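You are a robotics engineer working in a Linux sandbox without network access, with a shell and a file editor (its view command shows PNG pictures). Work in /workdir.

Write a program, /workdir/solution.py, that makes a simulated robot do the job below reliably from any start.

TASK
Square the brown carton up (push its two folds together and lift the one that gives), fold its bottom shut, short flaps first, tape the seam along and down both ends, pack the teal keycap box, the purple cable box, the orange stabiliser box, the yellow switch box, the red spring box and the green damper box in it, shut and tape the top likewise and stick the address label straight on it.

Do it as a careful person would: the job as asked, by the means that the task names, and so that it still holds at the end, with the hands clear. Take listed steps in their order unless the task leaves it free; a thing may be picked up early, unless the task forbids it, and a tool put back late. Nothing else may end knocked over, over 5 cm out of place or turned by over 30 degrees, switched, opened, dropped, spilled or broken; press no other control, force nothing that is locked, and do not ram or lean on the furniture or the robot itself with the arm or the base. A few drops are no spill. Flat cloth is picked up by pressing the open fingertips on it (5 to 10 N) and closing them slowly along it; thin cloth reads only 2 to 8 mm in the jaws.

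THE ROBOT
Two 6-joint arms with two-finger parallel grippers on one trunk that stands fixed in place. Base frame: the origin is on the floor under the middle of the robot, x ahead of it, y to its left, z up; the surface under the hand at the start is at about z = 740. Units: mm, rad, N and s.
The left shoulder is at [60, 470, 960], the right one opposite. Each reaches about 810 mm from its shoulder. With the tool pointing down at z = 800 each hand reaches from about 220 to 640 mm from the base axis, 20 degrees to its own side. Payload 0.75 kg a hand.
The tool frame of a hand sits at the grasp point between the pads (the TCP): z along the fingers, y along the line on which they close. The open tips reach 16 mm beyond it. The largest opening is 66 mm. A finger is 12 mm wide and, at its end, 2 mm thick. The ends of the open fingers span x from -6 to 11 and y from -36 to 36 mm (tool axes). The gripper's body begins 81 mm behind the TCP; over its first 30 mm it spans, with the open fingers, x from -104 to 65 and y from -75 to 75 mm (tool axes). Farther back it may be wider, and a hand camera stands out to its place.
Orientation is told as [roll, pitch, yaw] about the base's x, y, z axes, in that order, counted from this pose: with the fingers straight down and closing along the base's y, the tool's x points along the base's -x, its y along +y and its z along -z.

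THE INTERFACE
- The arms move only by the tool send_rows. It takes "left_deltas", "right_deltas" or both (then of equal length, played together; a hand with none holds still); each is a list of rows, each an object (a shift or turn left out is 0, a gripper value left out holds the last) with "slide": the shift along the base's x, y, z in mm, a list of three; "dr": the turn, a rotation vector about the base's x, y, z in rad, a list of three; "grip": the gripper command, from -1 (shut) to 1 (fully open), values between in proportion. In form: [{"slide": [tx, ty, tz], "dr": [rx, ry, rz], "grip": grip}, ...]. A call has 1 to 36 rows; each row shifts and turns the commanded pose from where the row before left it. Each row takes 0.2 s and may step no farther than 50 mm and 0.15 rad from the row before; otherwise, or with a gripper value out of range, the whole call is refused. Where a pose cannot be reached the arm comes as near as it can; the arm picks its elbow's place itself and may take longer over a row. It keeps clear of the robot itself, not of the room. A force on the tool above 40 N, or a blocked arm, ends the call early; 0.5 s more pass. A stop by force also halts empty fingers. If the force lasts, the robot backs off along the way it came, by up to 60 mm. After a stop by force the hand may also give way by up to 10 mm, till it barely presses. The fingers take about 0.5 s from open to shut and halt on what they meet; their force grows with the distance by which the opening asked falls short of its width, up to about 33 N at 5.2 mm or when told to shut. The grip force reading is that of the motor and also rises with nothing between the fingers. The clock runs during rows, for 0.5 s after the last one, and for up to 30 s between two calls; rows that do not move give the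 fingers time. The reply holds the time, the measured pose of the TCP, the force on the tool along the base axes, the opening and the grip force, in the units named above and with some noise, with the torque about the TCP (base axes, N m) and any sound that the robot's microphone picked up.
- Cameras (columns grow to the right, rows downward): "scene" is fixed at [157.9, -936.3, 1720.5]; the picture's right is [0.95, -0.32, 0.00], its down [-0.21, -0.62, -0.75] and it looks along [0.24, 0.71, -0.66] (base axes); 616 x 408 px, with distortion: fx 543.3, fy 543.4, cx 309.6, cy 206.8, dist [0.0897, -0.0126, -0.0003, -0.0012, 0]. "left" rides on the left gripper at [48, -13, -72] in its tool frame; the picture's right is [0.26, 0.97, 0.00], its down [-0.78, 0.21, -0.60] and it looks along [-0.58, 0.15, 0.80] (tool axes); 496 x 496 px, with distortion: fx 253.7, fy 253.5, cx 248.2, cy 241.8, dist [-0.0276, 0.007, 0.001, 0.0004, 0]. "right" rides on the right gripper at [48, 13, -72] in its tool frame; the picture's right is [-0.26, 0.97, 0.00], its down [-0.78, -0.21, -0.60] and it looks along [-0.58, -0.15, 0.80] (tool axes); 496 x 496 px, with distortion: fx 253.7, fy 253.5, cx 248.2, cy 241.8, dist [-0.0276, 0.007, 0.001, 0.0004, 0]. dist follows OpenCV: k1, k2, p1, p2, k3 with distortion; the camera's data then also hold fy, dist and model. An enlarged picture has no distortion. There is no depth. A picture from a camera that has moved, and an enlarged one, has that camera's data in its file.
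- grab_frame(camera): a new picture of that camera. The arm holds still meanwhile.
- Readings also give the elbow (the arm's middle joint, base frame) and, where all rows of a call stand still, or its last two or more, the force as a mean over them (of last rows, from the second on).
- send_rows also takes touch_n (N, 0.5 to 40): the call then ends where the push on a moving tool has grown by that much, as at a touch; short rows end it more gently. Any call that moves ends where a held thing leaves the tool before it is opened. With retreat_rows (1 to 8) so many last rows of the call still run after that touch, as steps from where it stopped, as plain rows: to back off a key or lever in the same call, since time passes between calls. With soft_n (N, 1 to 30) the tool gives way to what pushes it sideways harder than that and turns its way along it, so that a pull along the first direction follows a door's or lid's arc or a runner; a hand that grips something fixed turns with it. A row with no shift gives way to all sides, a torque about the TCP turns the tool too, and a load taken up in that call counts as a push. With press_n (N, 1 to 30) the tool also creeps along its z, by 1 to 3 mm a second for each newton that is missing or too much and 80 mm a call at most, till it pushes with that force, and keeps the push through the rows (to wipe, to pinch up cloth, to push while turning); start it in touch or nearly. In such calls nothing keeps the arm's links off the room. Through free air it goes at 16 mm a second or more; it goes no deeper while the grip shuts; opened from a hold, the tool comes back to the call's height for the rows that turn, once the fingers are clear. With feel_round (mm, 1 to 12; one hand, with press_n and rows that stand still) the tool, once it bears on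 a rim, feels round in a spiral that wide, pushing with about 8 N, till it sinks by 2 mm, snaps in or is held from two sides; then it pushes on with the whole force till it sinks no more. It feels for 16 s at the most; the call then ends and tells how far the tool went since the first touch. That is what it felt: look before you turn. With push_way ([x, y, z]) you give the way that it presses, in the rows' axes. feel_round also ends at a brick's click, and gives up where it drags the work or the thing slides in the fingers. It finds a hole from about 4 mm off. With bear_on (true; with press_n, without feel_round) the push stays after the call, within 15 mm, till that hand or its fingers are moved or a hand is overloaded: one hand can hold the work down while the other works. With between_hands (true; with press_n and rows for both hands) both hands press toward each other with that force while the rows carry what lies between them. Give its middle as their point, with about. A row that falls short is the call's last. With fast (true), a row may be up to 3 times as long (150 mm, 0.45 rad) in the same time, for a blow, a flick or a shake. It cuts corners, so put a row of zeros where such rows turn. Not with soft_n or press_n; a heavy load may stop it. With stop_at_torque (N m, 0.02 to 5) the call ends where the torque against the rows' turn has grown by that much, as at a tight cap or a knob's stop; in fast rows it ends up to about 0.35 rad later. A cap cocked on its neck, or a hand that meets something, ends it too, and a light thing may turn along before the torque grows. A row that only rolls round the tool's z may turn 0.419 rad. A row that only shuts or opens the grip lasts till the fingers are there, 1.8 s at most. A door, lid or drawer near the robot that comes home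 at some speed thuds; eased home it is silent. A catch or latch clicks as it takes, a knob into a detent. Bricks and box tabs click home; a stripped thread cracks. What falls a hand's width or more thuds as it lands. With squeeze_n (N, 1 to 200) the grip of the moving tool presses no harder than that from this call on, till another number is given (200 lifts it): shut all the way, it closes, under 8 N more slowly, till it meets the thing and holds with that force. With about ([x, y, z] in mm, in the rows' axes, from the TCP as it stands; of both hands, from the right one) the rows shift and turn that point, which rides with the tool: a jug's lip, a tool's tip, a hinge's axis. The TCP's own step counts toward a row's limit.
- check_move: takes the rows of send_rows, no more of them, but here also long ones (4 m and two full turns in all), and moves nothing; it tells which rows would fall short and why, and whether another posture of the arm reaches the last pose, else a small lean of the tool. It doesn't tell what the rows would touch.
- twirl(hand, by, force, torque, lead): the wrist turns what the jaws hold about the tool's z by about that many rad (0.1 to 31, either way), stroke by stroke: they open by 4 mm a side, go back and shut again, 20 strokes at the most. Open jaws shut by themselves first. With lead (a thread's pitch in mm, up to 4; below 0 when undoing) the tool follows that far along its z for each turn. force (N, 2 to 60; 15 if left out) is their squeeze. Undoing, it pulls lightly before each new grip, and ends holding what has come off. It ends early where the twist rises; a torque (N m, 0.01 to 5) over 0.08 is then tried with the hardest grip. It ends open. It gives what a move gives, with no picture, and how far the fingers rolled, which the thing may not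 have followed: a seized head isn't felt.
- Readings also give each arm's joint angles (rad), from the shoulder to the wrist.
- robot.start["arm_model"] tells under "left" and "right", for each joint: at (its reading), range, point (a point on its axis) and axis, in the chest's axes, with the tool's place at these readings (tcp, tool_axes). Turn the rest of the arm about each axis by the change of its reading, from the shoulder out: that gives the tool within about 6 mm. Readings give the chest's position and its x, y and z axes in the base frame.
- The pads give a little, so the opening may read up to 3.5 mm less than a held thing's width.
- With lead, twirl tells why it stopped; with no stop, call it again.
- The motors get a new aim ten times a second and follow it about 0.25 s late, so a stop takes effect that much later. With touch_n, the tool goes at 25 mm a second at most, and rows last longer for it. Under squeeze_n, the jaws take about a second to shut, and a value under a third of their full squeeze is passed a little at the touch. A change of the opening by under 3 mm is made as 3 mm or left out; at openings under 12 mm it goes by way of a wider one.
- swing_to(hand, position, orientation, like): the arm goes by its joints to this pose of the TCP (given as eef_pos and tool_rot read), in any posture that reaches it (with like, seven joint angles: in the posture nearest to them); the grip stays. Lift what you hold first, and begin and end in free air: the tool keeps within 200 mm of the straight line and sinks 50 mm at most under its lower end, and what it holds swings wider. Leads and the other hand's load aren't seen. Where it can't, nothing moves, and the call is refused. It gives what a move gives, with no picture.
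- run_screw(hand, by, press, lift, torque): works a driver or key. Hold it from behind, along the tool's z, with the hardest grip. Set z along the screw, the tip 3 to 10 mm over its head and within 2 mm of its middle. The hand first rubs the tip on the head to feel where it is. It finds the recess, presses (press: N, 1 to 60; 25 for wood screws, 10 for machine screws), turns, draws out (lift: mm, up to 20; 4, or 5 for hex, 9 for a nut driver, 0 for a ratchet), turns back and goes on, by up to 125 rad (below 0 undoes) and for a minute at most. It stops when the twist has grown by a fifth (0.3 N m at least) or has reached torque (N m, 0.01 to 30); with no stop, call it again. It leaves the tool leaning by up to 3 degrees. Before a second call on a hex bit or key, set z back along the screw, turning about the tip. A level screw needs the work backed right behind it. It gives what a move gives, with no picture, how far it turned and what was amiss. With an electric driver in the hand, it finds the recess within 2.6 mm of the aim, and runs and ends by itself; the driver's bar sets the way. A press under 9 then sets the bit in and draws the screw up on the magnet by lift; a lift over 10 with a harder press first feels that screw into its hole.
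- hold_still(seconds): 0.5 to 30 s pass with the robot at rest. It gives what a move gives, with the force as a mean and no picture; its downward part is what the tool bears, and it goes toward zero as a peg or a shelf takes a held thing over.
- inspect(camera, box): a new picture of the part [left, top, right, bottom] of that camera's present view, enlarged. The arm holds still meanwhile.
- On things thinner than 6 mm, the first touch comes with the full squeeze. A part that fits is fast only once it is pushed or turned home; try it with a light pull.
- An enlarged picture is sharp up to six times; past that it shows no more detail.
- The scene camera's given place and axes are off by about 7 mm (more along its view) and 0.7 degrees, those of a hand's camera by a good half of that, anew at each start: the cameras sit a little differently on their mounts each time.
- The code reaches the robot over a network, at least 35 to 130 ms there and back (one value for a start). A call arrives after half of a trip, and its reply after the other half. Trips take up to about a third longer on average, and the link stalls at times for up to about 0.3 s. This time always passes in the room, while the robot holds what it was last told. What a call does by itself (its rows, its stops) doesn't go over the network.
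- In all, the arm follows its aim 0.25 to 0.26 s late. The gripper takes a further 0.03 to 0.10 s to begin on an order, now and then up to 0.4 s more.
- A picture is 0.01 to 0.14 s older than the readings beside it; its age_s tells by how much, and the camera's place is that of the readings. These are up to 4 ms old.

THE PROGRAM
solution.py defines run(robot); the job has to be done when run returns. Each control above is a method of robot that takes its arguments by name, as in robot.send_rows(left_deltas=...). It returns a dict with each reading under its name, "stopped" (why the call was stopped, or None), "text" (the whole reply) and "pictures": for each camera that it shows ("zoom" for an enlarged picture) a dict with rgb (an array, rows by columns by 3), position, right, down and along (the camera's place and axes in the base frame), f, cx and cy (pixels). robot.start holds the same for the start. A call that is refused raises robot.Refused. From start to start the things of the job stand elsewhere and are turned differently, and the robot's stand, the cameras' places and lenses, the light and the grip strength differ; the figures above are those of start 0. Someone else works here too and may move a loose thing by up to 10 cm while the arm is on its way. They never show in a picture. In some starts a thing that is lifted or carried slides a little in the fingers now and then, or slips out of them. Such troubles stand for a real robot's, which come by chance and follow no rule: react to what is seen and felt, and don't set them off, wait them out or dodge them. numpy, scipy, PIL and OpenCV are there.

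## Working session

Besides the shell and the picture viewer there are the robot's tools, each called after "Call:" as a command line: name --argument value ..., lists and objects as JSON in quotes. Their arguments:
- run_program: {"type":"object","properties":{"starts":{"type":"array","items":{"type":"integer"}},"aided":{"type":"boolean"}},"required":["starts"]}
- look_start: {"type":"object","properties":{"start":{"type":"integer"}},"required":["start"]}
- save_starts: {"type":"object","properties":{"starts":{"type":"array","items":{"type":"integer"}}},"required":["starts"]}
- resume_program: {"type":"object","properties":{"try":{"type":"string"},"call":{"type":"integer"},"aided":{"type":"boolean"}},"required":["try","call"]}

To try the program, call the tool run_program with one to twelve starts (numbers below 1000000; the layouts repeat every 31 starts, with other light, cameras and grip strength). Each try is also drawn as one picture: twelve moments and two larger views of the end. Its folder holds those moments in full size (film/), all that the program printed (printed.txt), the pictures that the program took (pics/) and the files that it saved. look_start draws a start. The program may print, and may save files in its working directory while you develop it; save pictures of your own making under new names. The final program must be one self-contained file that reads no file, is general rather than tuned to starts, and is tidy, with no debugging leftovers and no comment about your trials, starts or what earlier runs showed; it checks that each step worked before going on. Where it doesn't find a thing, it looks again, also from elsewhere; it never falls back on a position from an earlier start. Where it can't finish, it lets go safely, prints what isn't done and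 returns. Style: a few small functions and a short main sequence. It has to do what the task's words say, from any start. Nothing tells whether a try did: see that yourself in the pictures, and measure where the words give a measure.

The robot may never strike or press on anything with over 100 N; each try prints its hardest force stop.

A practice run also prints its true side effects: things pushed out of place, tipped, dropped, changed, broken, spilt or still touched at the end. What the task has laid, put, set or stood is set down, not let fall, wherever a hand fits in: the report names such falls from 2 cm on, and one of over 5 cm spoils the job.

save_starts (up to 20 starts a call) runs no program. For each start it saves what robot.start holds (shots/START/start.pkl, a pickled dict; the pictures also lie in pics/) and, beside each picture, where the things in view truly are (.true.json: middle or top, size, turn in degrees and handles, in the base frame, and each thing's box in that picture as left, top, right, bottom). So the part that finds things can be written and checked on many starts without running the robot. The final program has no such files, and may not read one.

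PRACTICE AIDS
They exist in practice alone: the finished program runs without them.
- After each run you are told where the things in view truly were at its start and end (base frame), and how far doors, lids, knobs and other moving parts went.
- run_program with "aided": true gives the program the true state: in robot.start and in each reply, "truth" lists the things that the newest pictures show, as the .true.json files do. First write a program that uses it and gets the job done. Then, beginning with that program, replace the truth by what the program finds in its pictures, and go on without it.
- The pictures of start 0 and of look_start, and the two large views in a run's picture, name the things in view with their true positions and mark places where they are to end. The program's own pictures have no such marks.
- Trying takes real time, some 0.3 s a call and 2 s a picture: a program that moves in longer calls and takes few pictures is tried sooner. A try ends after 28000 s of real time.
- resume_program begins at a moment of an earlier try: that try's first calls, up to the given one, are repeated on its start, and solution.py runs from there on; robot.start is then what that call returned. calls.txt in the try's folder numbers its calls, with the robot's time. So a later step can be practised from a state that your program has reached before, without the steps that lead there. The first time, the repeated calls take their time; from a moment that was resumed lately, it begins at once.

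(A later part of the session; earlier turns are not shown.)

```bash
cd /workdir && sed -n 280,312p src/e_job.py; cat src/d_ways.py; cat src/c_things.py
```

```text
                self.carry(self.right, name, [level(*spot, yaw) for yaw in (45, 20, 70, 0, 90, 135)])
                self.rest(self.right)
            if distance(room, corners(self.obstacles[name])).min() < 0 or not any(self.grasps(left, name, self.at[name], more=standing)):
                self.carry(left, name, chain(*[self.free_spots(name, room, standing, leans) for leans in (LEANS[:1], LEANS[:25])]))

    def lay_ready(self):
        """Slide the flat carton to where it is to be squared up."""
        for _ in range(9):
            if self.carton.stands_at(self.flat @ frame(p=(-80, 0, 0)), 14, 5):
                return
            start = self.middle()
            turning = np.clip(heading(start[:3, :3].T @ self.flat[:3, 0]), -40, 40)
            end = level(*self.flat[:2, 3], start[2, 3], self.carton.place[3] + turning)
            self.outcomes = [self.carton.moved(end @ frame(p=(-80, 0, 75)))]
            self.perform({arm: dragging(arm, start, end) for arm in self.arms}, 15, free=True)
            self.see_carton()
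        raise Failed("the flat carton does not slide into place")

    def feel_table(self, arm, T):
        """Set the shut fingertips on the table at T, and tell by how much it lies higher than thought."""
        self.go(arm, shifted(T, 12 * UP), (T, -9 * UP), step=7)
        return apply(arm.true(), TIP + [[x, y, 0] for x in (-8.5, 8.5) for y in (-2, 2)])[:, 2].min() - TABLE

    def break_open(self):
        """Push the folds of the flat carton together and lift the one that gives."""
        left, right, F = self.left, self.right, level(*self.carton.place[:2], TABLE, self.carton.place[3]) @ frame(p=(-10, 0, 0))
        steps = [(2, 0, 55), (2, 8, 55), (12, 10, 55), (13, 22, 55), (20, 18, 55), (32, 10, 55), (50, 5, 50), (70, 4, 46), (85, 4, 43)]
        self.outcomes = [self.carton.moved(shifted(F, 83 * UP), skew=skew) for skew in (32, 60)]
        self.travel(left, [at_fold(F, 55, lift=45), at_fold(F, 55), at_fold(F, 43)], grip=-1)
        self.travel(right, [lifting(F, 2, 24, lift=45), lifting(F, 2, 24), lifting(F, 85)], grip=-1)
        felt = shifted(F, self.feel_table(right, lifting(F, 2, 24)[0]) * UP)
        self.together({left: [at_fold(F, 55, lift=3), *[at_fold(F, dip, 0, push) for _, push, dip in steps]],
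                       right: [lifting(felt, 2, 24), *[lifting(felt, skew, 0, push) for skew, push, _ in steps]]}, 7)
from c_things import *


# ---------------------------------------------------------------- ways for the hands: lists of poses, some with a push

LEANS = sorted(product(range(-48, 49, 12), range(-32, 33, 8)), key=lambda lean: lean[0] ** 2 + 2 * lean[1] ** 2)          # pitch and sideways
SLOTS = {"teal": (63, 28, 0, 0, 30), "purple": (63, -28, 0, 0, 30), "orange": (-14, 0, 0, 90, 0),          # x, y, height and yaw in the
         "yellow": (58, 28, 36, 0, 14), "red": (58, -28, 36, 0, 14), "green": (0, 0, 36, 90, 0)}          # carton; grasp off the middle
GUN_GRASP = frame(pointing(0, 41, 180), (-45, -17, -1))
LABEL_GRASP = tip_at((-38, -10, 0), pointing(40, 0, 90))
PEELING = frame(rot_y(np.radians(30)), (-25, 0, 0)) @ frame(p=(25, 0, 0)) @ LABEL_GRASP          # the label's end gets bent upward


def looks(arm, point, distance, steeper):
    """Poses from which the hand's camera sees a point, a little above the middle of its picture."""
    bearing = heading(point - arm.shoulder)
    return [frame(R @ about([1, 0, 0], -12), point - distance * R[:, 2]) @ inverse(arm.eye)
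            for steep, swing in ((52, 0), (52, -25), (65, 0), (52, 25), (40, 0), (80, 0))
            for R in (pointing(bearing + swing * arm.sign, steep + steeper, roll) for roll in (-90, 90))]


def box_grasps(pitch, side, off=0):
    """Tool poses on a box, from either end, the camera toward its longer part."""
    return [frame(about(UP, yaw) @ about([1, 0, 0], side)) @ frame(pointing(0, 90 - pitch, 180), (-off, 0, 13 + abs(side) / 10)) for yaw in (0, 180)]


def clear_of(name, T, distance):
    """The pose of a hand on its way to the grasp T, or from it."""
    return shifted(T, distance * UP) if name == "gun" else backed(T, distance)


def lowering(spot, yaws=(0, 180)):
    """The ways of a thing down on a spot, turned by any of these angles."""
    return [[shifted(spot @ level(0, 0, 0, yaw), lift * UP) for lift in (85, 22, 0)] for yaw in yaws]


def righting(G, home, dip, roll):
    """Take the tape gun that stands on its edge by the handle, and lean it over its place till it settles on its plate."""
    def at(lean, lift):
        return shifted(G, (home - G)[:3, 3] * [1, 1, 0] * (lean > 0)) @ frame(about([1, 0, 0], -lean) @ pointing(0, dip, roll), (-55, 0, lift - 19))

    return [backed(at(0, 0), 90), at(0, 0), at(0, 70), at(55, 70), at(55, 24), backed(at(55, 24), 60), backed(at(30, 70), 80)]


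def dragging(arm, start, end):
    """Press on the flat carton and slide it from one pose of its middle to another."""
    spot = blend(start, end, 0.5)[:3, :3].T @ [0, -105 * arm.sign, 0] + 3 * UP
    R = pointing(heading(apply(start, spot) - arm.shoulder), 65)
    tips = [tip_at(apply(blend(start, end, t), spot), R) for t in np.linspace(0, 1, 6)]
    return [shifted(tips[0], 50 * UP), shifted(tips[0], 8 * UP), *[(T, -9 * UP) for T in tips], tips[-1], shifted(tips[-1], 50 * UP)]


def at_fold(F, dip, slide=0, push=0, lift=0):
    """The left fingertips against the fold that stays on the table. F lies under the middle of the lowest wall."""
    return F @ tip_at((slide - 117, 0, 1 + lift), pointing(0, dip, -90)), F[:3, :3] @ [push, 0, -4 * (push > 0) * (lift == 0)]


def rising_fold(skew, slide, push):
    """The place of the fold that gives, and a push from it toward the other fold."""
    fold = vec(115 + 160 * np.cos(np.radians(skew)), 0, 3 + 160 * np.sin(np.radians(skew)))
    return fold + [slide, 0, 0], push * unit(vec(-115, 0, 3) - fold)


def lifting(F, skew, slide=0, push=0, lift=0):
    """The shut right fingertips against the fold that gives."""
    fold, force = rising_fold(skew, slide + 3, push)
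    return F @ tip_at(fold + (lift - 5) * UP, pointing(180, np.interp(skew, [12, 70], [72, 52]), 90)), F[:3, :3] @ force


def cradling(F, skew, dip, slide=0, push=0, lift=0, down=0):
    """The right hand, 50 mm open, round the fold that has risen."""
    (fold, force), (t, d) = rising_fold(skew, slide + 3, push), np.radians([skew, dip])
    upper = fold + [-50 * (np.sin(d) + np.cos(d) / np.tan(max(t, d))), 0, 3 + lift]
    return F @ tip_at(upper, pointing(180, dip, 90), TIP + [0, 25, 0]), F[:3, :3] @ force - down * UP


def pinching(arm, B):
    """Fingers round the flap of the left wall, leaning toward the hand's own end of it."""
    return B @ frame(pointing(90 + 90 * arm.sign, 56), (35 * arm.sign, 81.5, 113))


def on_flap(B, side, angle, point, R, push=0):
    """The fingertips at a point of a flap (along it, inward, out from its hinge), turned by R in the axes of its wall."""
    W = wall(B, side)
    hinge = flap(W, side, angle)
    return tip_at(apply(hinge, point), W[:3, :3] @ R), push * hinge[:3, 1]


def tucking(arm, B, roll):
    """Fold the short flap at the hand's own end deep into the carton, so that it springs back to level only."""
    def at(angle, off=6, push=1.0):
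        radius, dip = (np.interp(angle, [0, 45, 90, 152], values) for values in ([62, 55, 44, 34], [28, 32, 52, 82]))
        return on_flap(B, FAR if arm.sign > 0 else NEAR, angle, (0, -off, radius), pointing(90, dip, roll), push * 270 / radius)

    way = [at(0, 35, 0), at(0, 10, 0), *[at(angle) for angle in (10, 25, 45, 60, 75, 90, 110, 130, 152)]]
    return way, [at(angle, 10, 0) for angle in (125, 100, 75)] + [shifted(at(75)[0], 80 * UP)]


def holding_down(B):
    """Fold the far flap with the side of the right fingers and press it on the boxes under it; as many poses as in tucking."""
    def at(angle, off=8, push=0, down=0):
        radius, along, dip = (np.interp(angle, [0, 45, 98], values) for values in ([62, 55, 50], [0, -10, -30], [58, 62, 74]))
        T, force = on_flap(B, FAR, angle, (along, -off, radius), pointing(0, dip, 180), push)
        return T, force - down * UP

    way = [at(0, 35), at(0, 12), *[at(angle, 8, 4.5) for angle in (15, 30, 45, 60, 75, 90)], *[at(98, 3, 0, 16)] * 3]
    return [shifted(way[0][0], 50 * UP)] + way


def spreading(arm, B):
    """Bend the long flap on the hand's own side outward."""
    def at(angle, inward=4, radius=55, push=0):
        R = pointing(90, np.interp(-angle, [0, 90], [55, 75]), 90 * arm.sign)
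        return on_flap(B, RIGHT if arm.sign > 0 else LEFT, angle, (0, inward, radius), R, push)

    way = [at(0, 35, 120), at(0, 35), at(0, 8), *[at(angle, push=-4.5) for angle in range(-20, -101, -20)]]
    return way, [at(-75, 8), at(-55, 15), shifted(at(-55, 15)[0], 70 * UP)]


def closing(arm, carton):
    """Fold the long flap on the hand's own side down on the short ones."""
    def at(angle, off=7, push=0):
        R = pointing(90, np.interp(angle, [-30, 30, 90], [18, 25, 30]))
        return on_flap(carton.pose(), side, angle, (0, -off, 58), R, push)

    side = RIGHT if arm.sign > 0 else LEFT
    start = carton.flaps[side]
    first = at(start, 25)[0]
    way = [backed(first, 45), first, *[at(angle, 7, 4.5) for angle in np.linspace(start + 8, 78, 8)], at(90, 5, 13 if carton.under else 6)]
    return way, [at(65, 12), at(40, 25), backed(at(40, 25)[0], 50)]


def clamping(arm, start, end, over):
    """Clamp the carton between the open hands and carry it from start to end, turning it over on the way if asked to."""
    def at(axis, dip, half_turns=0.0, off=0, push=13, down=0):
        T = axis @ frame(rot_y(np.pi * half_turns)) @ tip_at((0, -arm.sign * (83 + off), 0), pointing(90 * arm.sign, dip, 180))
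        return T, arm.sign * push * axis[:3, 1] - down * UP

    first, last, high = shifted(start, (15 - 30 * over) * UP), shifted(end, 15 * UP), level(420, 0, TABLE + 185, -8)
    dip, turned = (14, 0) if over else (-14, 1)
    way = [at(shifted(first, 50 * UP), dip, turned, 45, 0), at(first, dip, turned, 14, 0), at(first, dip, turned),
           at(shifted(first, 18 * UP), 0.85 * dip, turned)]
    if over:
        way += [at(blend(first, high, 0.7), 4), *[at(high, 0, t) for t in np.linspace(0, 1, 13)], at(blend(last, high, 0.6), -4, 1)]
    return way + [at(shifted(last, 18 * UP), -14, 1)], [at(last, -14, 1, down=1), at(last, -14, 1, 14, 0), at(shifted(last, 60 * UP), -14, 1, 45, 0)]


def stowing(arm, B, name):
    """The ways of a box into its slot, from either end of it; where the arm would be too short, the box leans toward it."""
    def at(short, aside, lift, end):
        box = B @ level(x - short, y + aside, height - 25 + lift, yaw + end)
        lean = np.clip((arm.stretch(box @ arm.hold) - 578) / 210, 0, 0.3)
        return frame(turn(lean * unit(np.cross(UP, arm.shoulder - box[:3, 3]))) @ box[:3, :3], box[:3, 3])

    x, y, height, yaw, off = SLOTS[name]
    short = 8 if x > 60 else 0
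    steps = ((short, max(0, 25 - y), 160 - height), (short, 0, 105 - height), (short, 0, 12), (0, 0, 0))
    return [[at(*step, end) for step in steps] for end in ((0,) if off else (0, 180))]


def rolling(B, x, z, lean):
    """The pose of the tape gun with its roller at this place over the seam and its handle leaning toward the near end."""
    return B @ frame(rot_z(-np.pi / 2) @ about([1, 0, 0], lean) @ rot_y(np.pi / 2), (x, 0, z)) @ inverse(ROLLER)


def straddling(B):
    """The open left fingers press both long flaps down at the near end, and later leave to the side."""
    way = [(B @ tip_at((-70, y, z), pointing(0, 45, 180)), -down * UP)
           for y, z, down in ((0, 130, 0), (0, 75, 2), (0, 53, 8), (0, 53, 14), (0, 75, 0), (80, 85, 0), (150, 120, 0))]
    return way[:4], way[4:]


def steadying(B):
    """The shut left fingers press on the shut carton beside the seam, and later leave."""
    way = [(B @ tip_at((-10, y, z), pointing(-75, 40)), -down * UP) for y, z, down in ((150, 130, 0), (65, 70, 0), (62, 51, 3), (62, 51, 18))]
    return way, way[2::-1]


def laying(B, rise, lift=0):
    """The pose of the held end of the label, when its free end lies on the right half of the top and rises by this angle."""
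    return B @ frame(rot_y(np.radians(rise)), (79, -38, 52 + lift)) @ frame(rot_y(np.radians(31 - rise)), (-76, 0, 0)) @ frame(p=(19, 0, 0))


def dabbing(B, x, y):
    """The shut left fingers press on the top."""
    return [(B @ tip_at((x, y, z), pointing(-100, 62, -90)), -down * UP) for z, down in ((68, 0), (54, 8), (54, 8), (68, 0))]
from b_see import *


# ---------------------------------------------------------------- the things of the job

HERE = np.eye(4)
BOXES = ("teal", "purple", "orange", "yellow", "red", "green")
ROLL, ROLLER = frame(p=(36.5, 8.5, 0)), frame(p=(141.5, -50.5, 0))          # on the tape gun, which points along x from its handle
HANDLE = [block(HERE, (-153, -28, -11), (-21.5, -6, 11)), block(HERE, (-153, -23, -16), (-21.5, -11, 16))]
ON_EDGE = frame(about([0, 1, 0], -7) @ about([1, 0, 0], 90))          # the gun standing on its roller and the end of its handle
THINGS = {name: (name, [(HERE, vec(45 if n < 3 else 27.5, 22.5, 18))], 18, 24) for n, name in enumerate(BOXES)}          # colour, shape,
THINGS["gun"] = ("blue", HANDLE + disc(ROLL, 37, 27, 29), 29, 48)                                # height of its middle and of its colour
THINGS["label"] = ("white", [(HERE, vec(57, 38, 0.2))], 75, 75)
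THINGS["flat carton"] = ("card", [(HERE, vec(195, 126, 4))], 8, 10)
BULK = {"gun": [block(HERE, (-153, -30, -29), (-21, -4, 17)), block(HERE, (-21, -63, -29), (154, 63, 32))],
        "label": [block(HERE, (-57, -60, -75), (84, 60, 1))]}
LOADS = {"gun": (4.4, (20, 0, 0), ROLLER[:3, 3]), **dict.fromkeys(BOXES, (1.0, (0, 0, 0), (0, 0, 0)))}          # weight, its centre, where it pushes
RIGHT, FAR, LEFT, NEAR = range(4)          # the carton's walls
LONG, SHORT = [RIGHT, LEFT], [FAR, NEAR]


def bulk(name):
    """The blocks that a thing takes up."""
    return BULK.get(name, THINGS[name][1])


def locate(name, views, allowed, base=TABLE, last=None):
    """The pose of a thing that lies level within the allowed cells or near its last pose, or None if the views do not show it."""
    colour, blocks, middle, top = THINGS[name]
    x, y, yaw = best_place(plan(views, colour, base + top), blocks, allowed, range(0, 360, 6))
    guesses = [(x, y, yaw + more) for more in ((0, 60, 120) if name in BOXES else (0,))]
    if last is not None:
        guesses.append((*last[:2, 3], heading(last[:3, 0])))
    fits = [fit(lambda p: placed(level(*p), blocks), colour, views, [x, y, base + middle, yaw], [10, 10, 3, 12], (14, 8, 4, 2))
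            for x, y, yaw in guesses]
    p, share, length = max(fits, key=lambda found: found[1] * found[2])
    if name == "gun":
        p[2] = base + middle
    else:
        ahead = 0 if last is None else guesses[-1][2]
        p[3] = (p[3] - ahead + 90) % 180 - 90 + ahead
    return level(*p) if share > 0.42 and length > 25 else None


def locate_tipped_gun(view, allowed):
    """The pose of the tape gun if it stands on its edge rather than lies flat. The handle gives the place, the roll the rest."""
    blocks, fits = HANDLE + disc(ROLL, 54, -21, 27), []
    x, y, yaw = best_place(plan([view], "blue", TABLE + 27), [(HERE, vec(66, 14, 11))], allowed, range(0, 180, 6))
    for way, (rest, middle) in product((yaw, yaw + 180), ((HERE, (87, 17, 29)), (ON_EDGE, (87, 0, 46)))):
        guess = [*apply(level(x, y, TABLE, way), middle), way]
        fits.append((*fit(lambda p: placed(level(*p) @ rest, blocks), "blue tape", [view], guess, [10, 10, 1, 12], (14, 8, 4, 2)), rest))
    p, share, length, rest = max(fits, key=lambda found: found[1] * found[2])
    return level(*p) if rest is ON_EDGE and share > 0.5 and length > 35 else None


class Carton(NamedTuple):
    """A state of the carton. Its x runs along the seam, its y across, its z to the end that is worked on."""
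    place: np.ndarray          # x, y, z and yaw
    tilt: float = 90.0
    skew: float = 2.2          # the angle between two walls
    flaps: np.ndarray = np.zeros(4)
    under: float = 0.0         # the angle of the flaps at the other end

    def pose(self):
        return level(*self.place) @ frame(about([1, 0, 0], self.tilt))

    def moved(self, T, **changes):
        return self._replace(place=vec(*T[:3, 3], heading(T[:3, 0])), **changes)

    def folded(self, sides, angle):
        return self._replace(flaps=np.where(np.isin(range(4), sides), angle, self.flaps))

    def stands_at(self, T, mm, degrees):
        return np.linalg.norm(self.place[:2] - T[:2, 3]) < mm and abs(heading(T[:3, :3].T @ self.pose()[:3, 0])) < degrees

    def contains(self, T):
        return bool(self.under) and (np.abs(apply(inverse(self.pose()), T[:3, 3])[:2]) < [115, 80]).all()

    def blocks(self):
        blocks = []
        for side in range(4):
            W, (width, height) = wall(self.pose(), side, self.skew), ((115, 48), (80, 44))[side % 2]
            blocks += [block(W, (-width, -3, -height), (width, 0, height)),
                       block(flap(W, side, self.flaps[side]), (2 - width, -3, 0), (width - 2, 0, 80)),
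                       block(flap(W @ frame(rot_y(np.pi)), side, self.under), (2 - width, -3, 0), (width - 2, 0, 80))]
        return blocks

    def bulk(self):
        points = apply(inverse(self.pose()), corners(self.blocks()))
        return block(self.pose(), points.min(axis=0), points.max(axis=0))

    def match(self, views):
        """Fit it to the views. Gives the share of its outline that agrees, and the fitted carton."""
        def state(x):
            return self._replace(place=x[:4], skew=x[4], flaps=x[5:])

        skew = 0.01 if self.skew < 5 else 15 if self.tilt else 1.5 if self.under else 3.5
        flaps = np.where((self.flaps > 88) | (self.tilt > 0), 0.01, [12, 2, 12, 2])
        x, share, length = fit(lambda x: state(x).blocks(), "card", views, np.r_[self.place, self.skew, self.flaps],
                               np.r_[20, 20, 1.5, 10, skew, flaps], (20, 12, 7, 4, 2))
        return share * (length > 40), state(x)


def wall(B, side, skew=90.0):
    """The middle of the inner face of a wall: x along it, y inward, z toward its flap."""
    across = 160 * rot_z(np.radians(skew))[:, 0]
    corners = [vec(-115, -80, 0), vec(115, -80, 0), vec(115, -80, 0) + across, vec(-115, -80, 0) + across]
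    a, b = corners[side], corners[(side + 1) % 4]
    return B @ level(*(a + b) / 2, heading(b - a))


def flap(W, side, angle):
    """The hinge of a wall's flap that is folded inward by angle: z runs out along the flap."""
    return W @ frame(about([1, 0, 0], -angle), (0, 0, (48, 44)[side % 2]))


def shows_tape(view, B):
    """Whether the seam of the shut carton is redder than the card beside it all along."""
    pixels = view.project(apply(B, [[[x, y, 51] for y in (-48, -9, 9, 48)] for x in range(-100, 101, 10)]))
    red, green, _ = np.moveaxis(sample(cv2.blur(view.rgb, (3, 3)), pixels[sample(view.dark, pixels).max(axis=1) < 0.5]) + 1, -1, 0)
    return len(red) > 8 and np.mean(np.log(red / green) @ [-0.5, 0.5, 0.5, -0.5] > 0.15) > 0.7


def bent_label(T, droop):
    """The label as it hangs from the fingers that hold its near end."""
    return [block(T, (-57, -38, -0.2), (-19, 38, 0.2)), block(T @ frame(rot_y(np.radians(droop)), (-19, 0, 0)), (0, -38, -0.2), (76, 38, 0.2))]
```

```bash
cd /workdir && cat harness.py; cat solution.py; cat tmp/st.py; cat tmp/ed.py
```

```text
"""development only: logging, resuming, dry runs"""
import sys,pickle,glob,os,time,traceback
sys.path.insert(0,'/workdir/src'); sys.path.insert(0,'/workdir')
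import a_core,b_see,c_things,d_ways,e_job
from e_job import *
del run
np.set_printoptions(precision=1,suppress=True,linewidth=220)
def _box(lo,hi,d=9):
    g=np.stack(np.meshgrid(*[np.linspace(a,b,max(2,int((b-a)/d)+1)) for a,b in zip(lo,hi)],indexing='ij'),-1).reshape(-1,3)
    return g[((g==lo)|(g==hi)).any(1)]
BODY=np.r_[_box((-28,-76,-110),(28,76,-81)),_box((-30,-35,-230),(30,35,-110)),_box((-104,-25,-150),(-30,25,-108)),_box((30,-25,-95),(65,25,-72))]
def fingers(gap=0):
    return np.array([[x*(6+.22*(16-z))+2.5,s*(gap/2+t*(2+.25*(16-z))),z] for z in np.linspace(16,-75,14) for x in (-1,0,1) for s in (-1,1) for t in (0,1)])
class Counted:
    def __init__(s,robot,n=0): s._r=robot; s.n=n; s.start=robot.start; s.Refused=robot.Refused; s.t=robot.start.get('time',0)
    def __getattr__(s,k):
        f=getattr(s._r,k)
        def g(**kw):
            s.n+=1; r=f(**kw); s.t=r.get('time',s.t); return r
        return g
def tname(t):
    n=t['name']
    return 'gun' if 'gun' in n else 'label' if n=='address label' else n.split()[0] if n.endswith('box') else n
def cartontruth(truth,guess):
    """B pose, skew and flaps nearest to the guess"""
    import dv
    E=[t for t in truth if t['name'].startswith('brown carton') and 'inside' not in t['name']]
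    if len(E)<3: return None
    K,th,e=dv.cartonpose(E); t=np.radians(th); K=K@frame(p=(0,80*np.cos(t),80-80*np.sin(t)))
    B=K@frame(np.array([[0,0,-1],[-1,0,0],[0,1,0.]]))
    B=max((B@frame(about(a,d)) for a,d in (([1,0,0],0),([1,0,0],180),([0,1,0],180),([0,0,1],180))),key=lambda T:np.trace(T[:3,:3].T@guess[:3,:3]))
    return B,th,' '.join(sorted(''.join(w[0] for w in t['name'].split()[2:4])+'%d'%t['now'] for t in E if t['name'].endswith('flap') and t['now']))
STATES={}
class Dev(Job):
    verbose=rolls=False; sounds=''; bias=np.zeros(3)
    def setup(s): s.truth={}; s.fresh={}; s.shots=[]
    def say(s,*a): print('%5.0f'%s.robot.t,*a,flush=True)
    def view(s,arm):
        r=s.robot.grab_frame(camera=arm.side); p=r['pictures'][arm.side]; v=View(p,arm); s.got(r)
        s.shots.append(dict(t=s.robot.t,side=arm.side,q=arm.q,pose=v.pose,white=arm.white,truth=r.get('truth'),carton=pickle.dumps(s.carton),at=dict(s.at),pic={**p,'rgb':cv2.imencode('.png',p['rgb'])[1]}))
        return v
    def got(s,r):
        for t in r.get('truth') or []: s.truth[tname(t)]=s.fresh[tname(t)]=t
    def scene(s,point=None,r=170):
        if isinstance(s.robot._r,Fake): return
        if point is None: s.got(s.robot.grab_frame(camera='scene')); return
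        p=s.cam; x=np.array([p['right'],p['down'],p['along']])@(np.array(point)-p['position']); u=x[:2]/x[2]*p['f']+[p['cx'],p['cy']]; k=r*p['f']/x[2]
        s.got(s.robot.inspect(camera='scene',box=[int(v) for v in (max(0,u[0]-1.5*k),max(0,u[1]-k),min(615,u[0]+1.5*k),min(407,u[1]+k))]))
    def peek(s,tag='',r=190):
        if isinstance(s.robot._r,Fake): return
        s.scene(s.carton.pose()[:3,3],r); c=cartontruth(s.fresh.values(),s.carton.pose())
        if c: s.say('  peek',tag,c[0][:3,3].round(),'yaw %.0f'%heading(c[0][:3,0]),'tilt %.0f'%np.degrees(np.arccos(c[0][2,2])),'skew %.0f'%c[1],c[2],*['%s %s %d'%(n[0],apply(inverse(c[0]),t['centre']).round().astype(int),(t['yaw']-heading(c[0][:3,0])+45)%90-45) for n,t in s.fresh.items() if n in BOXES and np.abs(apply(inverse(c[0]),t['centre'])[:2]).max()<115])
    def send(s,rows,**o):
        try: super().send(rows,**o)
        finally:
            s.fresh={}
            for l in s.reply['text'].split('\n'):
                if l and not(s.rolls and l.startswith('heard')) and l not in('heard: snap rip','heard: rip') and not l.startswith(('left_','right_','time','chest','left joints','right joints','stops so')) and 'rip, rip' not in l: s.say('   >>',s.robot.n,l[:130])
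    def play(s,paths,grips=None,free=False):
        want={a:a.true(p[-1][:6]) for a,p in paths.items()}; f=s.robot._r
        if isinstance(f,Fake): f.check(s,paths,grips)
        super().play(paths,grips,free)
        s.keep()
        if s.verbose:
            for a in paths: s.say('    ',a.side[0],apply(a.true(),TIP).round(),'err',(apply(a.true(),TIP)-apply(want[a],TIP)).round(),'F',a.force.round(),'gap',a.gap)
    def note(s,name,pose):
        t=s.fresh.get(name) or (s.truth.get(name) if s.carton is None else None)
        if t and 'centre' in t:
            e=pose[:3,3]-t['centre']; a=(heading(pose[:3,0])-t['yaw']+45)%90-45
            if s.carton is None: s.bias=e*[1,1,0] if name=='teal' else s.bias
            e=e-s.bias
            if s.verbose or np.abs(e).max()>5 or abs(a)>3: s.say('  note',name,pose[:3,3].round(),'err',e,'%.1f'%a)
        return super().note(name,pose)
    def see_carton(s,*arms):
        if isinstance(s.robot._r,Fake):
            c=(s.outcomes+[s.carton])[0]; s.obstacles['carton']=[c.bulk()]
            for a in arms or s.arms: s.look(a,c.bulk()[0][:3,3])
            s.adopt(c); return c
        n=len(s.shots); old=Carton.match; shares=[]
        def m(c,*a,**kw): r=old(c,*a,**kw); shares.append(r[0]); return r
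        Carton.match=m
        try: return super().see_carton(*arms)
        finally:
            Carton.match=old; c=s.carton; B=c.pose(); T={t['name']:t for x in s.shots[n:] for t in x['truth'] or []}; g=cartontruth(T.values(),B)
            s.say('  carton',c.place.round(),'skew %.0f'%c.skew,c.flaps.round(),np.round(shares,2).tolist(),*(['| err',B[:3,3]-g[0][:3,3],np.degrees(turn_of(B[:3,:3]@g[0][:3,:3].T)),'skew %.0f'%g[1],g[2]] if g else []))
    def seat(s,arm):
        hold=arm.hold; super().seat(arm); H=arm.hold; d=H[:3,3]-hold[:3,3]; a=np.degrees(turn_of(H[:3,:3]@hold[:3,:3].T))
        if s.verbose or H is hold or np.abs(d).max()>6 or np.abs(a).max()>6: s.say('  seat',arm.holds,d.round(),a.round())
    def roll(s,B,*places,**k):
        super().roll(B,*places,**k)
        if not s.rolls or isinstance(s.robot._r,Fake): return
        import dv
        R=s.right; G=R.true()@inverse(R.hold); p=places[-1]; s.scene(apply(B,[p[0],0,30]),70); t=s.fresh.get('gun'); x=''
        if t: Gt=dv.gunpose(t,G[:3,:3]); x=apply(inverse(B),Gt[:3,3]).round(),round(-np.degrees(np.arcsin(B[:3,0]@Gt[:3,0])))
        s.say(s.robot.n,p,'read',apply(inverse(B)@G,ROLLER[:3,3]).round(),'true',*x,R.gap,s.sounds.replace('heard: ','')[:30]); s.keep()
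    def feel_table(s,arm,T):
        z=super().feel_table(arm,T); s.say('  feel',arm.side,'%.1f'%z); return z
    def keep(s):
        if not isinstance(s.robot._r,Fake): STATES[s.robot.n]=pickle.dumps({k:v for k,v in s.__dict__.items() if k not in('robot','reply','shots')})
    def wait(s,seconds):
        super().wait(seconds)
        if s.verbose: s.peek('held')
    def save(s,tag):
        s.keep()
        s.say('==',tag,'done at call',s.robot.n)
class Fake:
    class Refused(Exception): pass
    def __init__(s,n):
        import tools
        s.start=tools.load(n); s.truth=tools.truth(n); s.t=0; s.gap={'left':66,'right':66}; s.n=n; s.worst={}
    def reply(s):
        r=dict(s.start); r['time']=s.t; r['text']=''; r['stopped']=None
        for a in s.job.arms:
            T=a.forward(a.goal); r[a.side+'_eef_pos']=T[:3,3]; r[a.side+'_tool_rot']=Rotation.from_matrix(T[:3,:3]@np.diag([-1,1,-1])).as_euler('xyz')
            r[a.side+'_joint angles']=np.insert(a.goal,2,0); r[a.side+'_finger_gap']=s.gap[a.side]
        return r
    def send_rows(s,**k):
        caller=[f.name for f in traceback.extract_stack()]
        for h in s.gap:
            for row in k.get(h+'_deltas',[]):
                if 'grip' in row: s.gap[h]=33*(row['grip']+1) if row['grip']>-1 else (22 if 'tape' in caller else 44) if 'take' in caller else 2.4 if 'stand' in caller else 0
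        s.t+=.5+.2*len(k.get('left_deltas') or k.get('right_deltas')); r=s.reply()
        if 'tape' in ' '.join(caller): r['text']='heard: snap rip'
        return r
    def grab_frame(s,**k): return s.reply()
    def hold_still(s,seconds): s.t+=seconds; return s.reply()
    def check(s,job,paths,grips):
        from scipy.spatial import cKDTree
        st=[f for f in traceback.extract_stack() if f.filename.endswith('e_job.py')]; where='>'.join(f'{f.name}:{f.lineno}' for f in st[-2:]); m=max(map(len,paths.values()))
        P={a:resample([np.r_[a.goal,a.push],*paths[a]],np.linspace(0,1,m//2+2))[:,:6] if a in paths else [a.goal]*(m//2+2) for a in job.arms}; w={}
        def low(k,v): w[k]=min(w.get(k,999),v)
        obs=job.things('carton'); cb=job.carton.blocks() if job.carton else None
        for i in range(m//2+2):
            pts={a:np.r_[apply(a.true(P[a][i]),np.r_[BODY,fingers(s.gap[a.side])]),a.outline(P[a][i])[len(HULL):]] for a in job.arms}
            low('hands',cKDTree(pts[job.left]).query(pts[job.right])[0].min())
            for a in paths:
                q=P[a][i]; b=pts[a][:len(BODY)]; k=a.side[0]
                low(k+'stretch',605-a.stretch(a.true(q))); low(k+'limit',np.degrees(np.minimum(q-LIMITS[:,0],LIMITS[:,1]-q).min())+5); low(k+'table',b[:,2].min()-TABLE+10)
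                g=np.min([np.maximum(pts[a][:,0]-x,pts[a][:,2]-z) for x,z in SHELF],axis=0); low(k+'shelf'+('' if g.argmin()<len(BODY)+168 else 'load' if g.argmin()<len(g)-24 else 'fore'),g.min()+5)
                if obs: low(k+'things',distance(obs,b).min()+5)
                if cb: low(k+'carton',distance(cb,b).min()+5)
        for a in paths: low(a.side[0]+'jump',25-np.degrees(np.abs(np.diff([a.goal]+[p[:6] for p in paths[a]],axis=0)).max()))
        bad={k:int(v) for k,v in w.items() if v<12}
        if bad: print('      !',where,bad)
def dry(n,steps):
    f=Fake(n); j=Dev(Counted(f)); j.setup(); f.job=j; T={tname(t):t for t in f.truth.values()}; c=T['brown carton']
    lab=np.array(T['label']['centre']); G=T.get('gun') or dict(centre=[495-50*(n in(3,6,18,23)),{18:-403}.get(n,-271+50*round((lab[1]+400)/50*.8)),769],yaw=10)
    F=level(*c['centre'],c['yaw'])@frame(p=(80,0,6)); edge=max(max(T[b]['centre'][1] for b in BOXES)+40,G['centre'][1]+780)
    things={b:level(*T[b]['centre'],T[b]['yaw']) for b in BOXES}; things.update(gun=level(*G['centre'],G['yaw']),label=level(*lab,T['label']['yaw']+90)); things['flat carton']=F
    e_job.locate=lambda name,views,allowed,base=0,last=None: things[name] if last is None else last; e_job.calibrate=lambda *a:999; e_job.shows_tape=lambda *a:True; e_job.table_top=lambda v:(PLAN[...,0]>260)&(PLAN[...,0]<660)&(PLAN[...,1]<edge)
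    Carton.match=lambda c,*a,**k:(.9-.1*abs((c.place[3]+270)%360-180)/180,c); e_job.fit=lambda shape,colour,views,x,*a:(np.array(x,float),.9,99)
    v=View(f.start['pictures']['left'],j.left); v.balance=lambda:0
    def view(a): w=__import__('copy').copy(v); w.arm=a; return w
    j.view=view; j.save=lambda tag:0
    play(j,steps)
def peer(j,arm,eye,target,box=(100,60,400,360)):
    d=target-eye; dip=np.degrees(np.arcsin(-unit(d)[2]))
    P=[frame(pointing(heading(d),dip,roll)@about([1,0,0],-8),eye)@inverse(arm.eye) for roll in (90,-90,0,180)]
    P=[[T] for T in P if any(j.clearance(arm,q)>25 for q in arm.postures(T))]
    if not P: return j.say('no place to peer from')
    j.travel(arm,*P,grip=1)
    if not isinstance(j.robot._r,Fake): j.robot.inspect(camera=arm.side,box=list(box)); j.say('peered at call',j.robot.n)
def ends(j):
    B=j.carton.pose()
    peer(j,j.left,apply(B,[-235,110,190]),apply(B,[-118,0,20])); j.rest(j.left)
    peer(j,j.right,apply(B,[235,-90,190]),apply(B,[118,0,20])); j.rest(j.right)
def where(e): return ' < '.join(f'{f.name}:{f.lineno}' for f in traceback.extract_tb(e.__traceback__)[::-1] if f.filename.endswith('e_job.py'))
def logged(j,f):
    def g():
        try: return f()
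        except (Failed,j.robot.Refused) as e: j.say('MISHAP at call',j.robot.n,where(e)); raise
    return g
def play(j,steps):
    """steps: numbers in the plan, or functions of the job"""
    try:
        plan=plan_of(j); recover=j.recover
        for st in steps:
            if callable(st): st(j); continue
            if st>=len(plan): break
            name,step=plan[st]
            class J: robot=j.robot; recover=staticmethod(logged(j,j.recover))
            if not attempt(J,logged(j,step)):
                j.say('GAVE UP',name)
                with suppress(Failed): j.let_go()
                return
            j.save('%d %s'%(st,name))
        j.say('END')
    except Exception as e:
        j.say('CRASH',repr(e),' < '.join(f'{f.name}:{f.lineno}' for f in traceback.extract_tb(e.__traceback__)[::-1][:6]))
    finally:
        if j.shots: pickle.dump(j.shots,open('shots.pkl','wb'))
        if STATES and not isinstance(j.robot._r,Fake): pickle.dump(STATES,open('states.pkl','wb'))
def start(robot,steps,src=None,verbose=False):
    if src:
        n=src[1]; d=pickle.loads(pickle.load(open(f'/workdir/runs/{src[0]}/states.pkl','rb'))[n])
        j=Dev.__new__(Dev); j.__dict__.update(d); j.robot=Counted(robot,n); j.reply=robot.start; j.shots=[]
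    else:
        j=Dev(Counted(robot)); j.setup(); j.cam={k:v for k,v in robot.start['pictures']['scene'].items() if k!='rgb'}
    j.verbose=verbose; play(j,steps)
STEPS=[*range(9),ends,*range(9,22),ends]
if __name__=='__main__':
    for n in (range(31) if sys.argv[1]=='all' else map(int,sys.argv[1].split(','))):
        print('--- start',n); dry(n,STEPS[:int(sys.argv[2])] if len(sys.argv)>2 else STEPS)
import sys; sys.path.insert(0,'/workdir')
from harness import *
def board(j):
    j.travel(j.left,*[[T] for T in looks(j.left,vec(700,0,800),330,-12) if j.left.postures(T)],grip=1); j.robot.inspect(camera='left',box=[0,0,495,495]); j.say('board at',j.robot.n)
def dropper(j):
    seat=Dev.seat; todo={'purple','red'}
    def s(self,arm):
        if arm.holds in todo and self.carton.under:
            todo.discard(arm.holds); self.grip(arm,1); self.grip(arm,-1); raise Failed('dropped on purpose')
        seat(self,arm)
    Dev.seat=s
def shove(j):
    j.move_carton(shifted(PACKING,vec(5,35,0)))
def run(robot):
    t={x['name']:x for x in robot.start['truth']}['brown carton']['centre']; print(t)
    import tools
    n=min(range(31),key=lambda n:np.linalg.norm(np.array(tools.truth(n)['brown carton']['centre'])-t)); print('layout',n)
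    start(robot,[0,board,*range(1,11),dropper,*range(11,18),shove,*range(18,22)] if n==2 else list(range(22)))
from ld import *
def state(run,n=None):
    S=pickle.load(open(f'/workdir/runs/{run}/states.pkl','rb')); n=max(S) if n is None else max(k for k in S if k<=n); j=Dev.__new__(Dev); j.__dict__.update(pickle.loads(S[n])); j.n=n; return j
if __name__=='__main__':
  for n in sys.argv[2:]:
    j=state(sys.argv[1],int(n))
    for a in j.arms:
        _,p,T=a.chain(a.q); print(j.n,a.side[0],'q',np.degrees(a.q).round(),'elbow',p[2].round(),'wrist',p[3].round(),'tip',apply(a.true(),TIP).round(1),'z',T[:3,2].round(2).tolist(),'F',a.force,'gap',a.gap)
def sub(f,a,b):
    f='/workdir/'+{'A':'src/a_core.py','B':'src/b_see.py','C':'src/c_things.py','D':'src/d_ways.py','J':'src/e_job.py','H':'harness.py'}.get(f,f)
    s=open(f).read(); assert s.count(a)==1,(f,a,s.count(a)); open(f,'w').write(s.replace(a,b))
```

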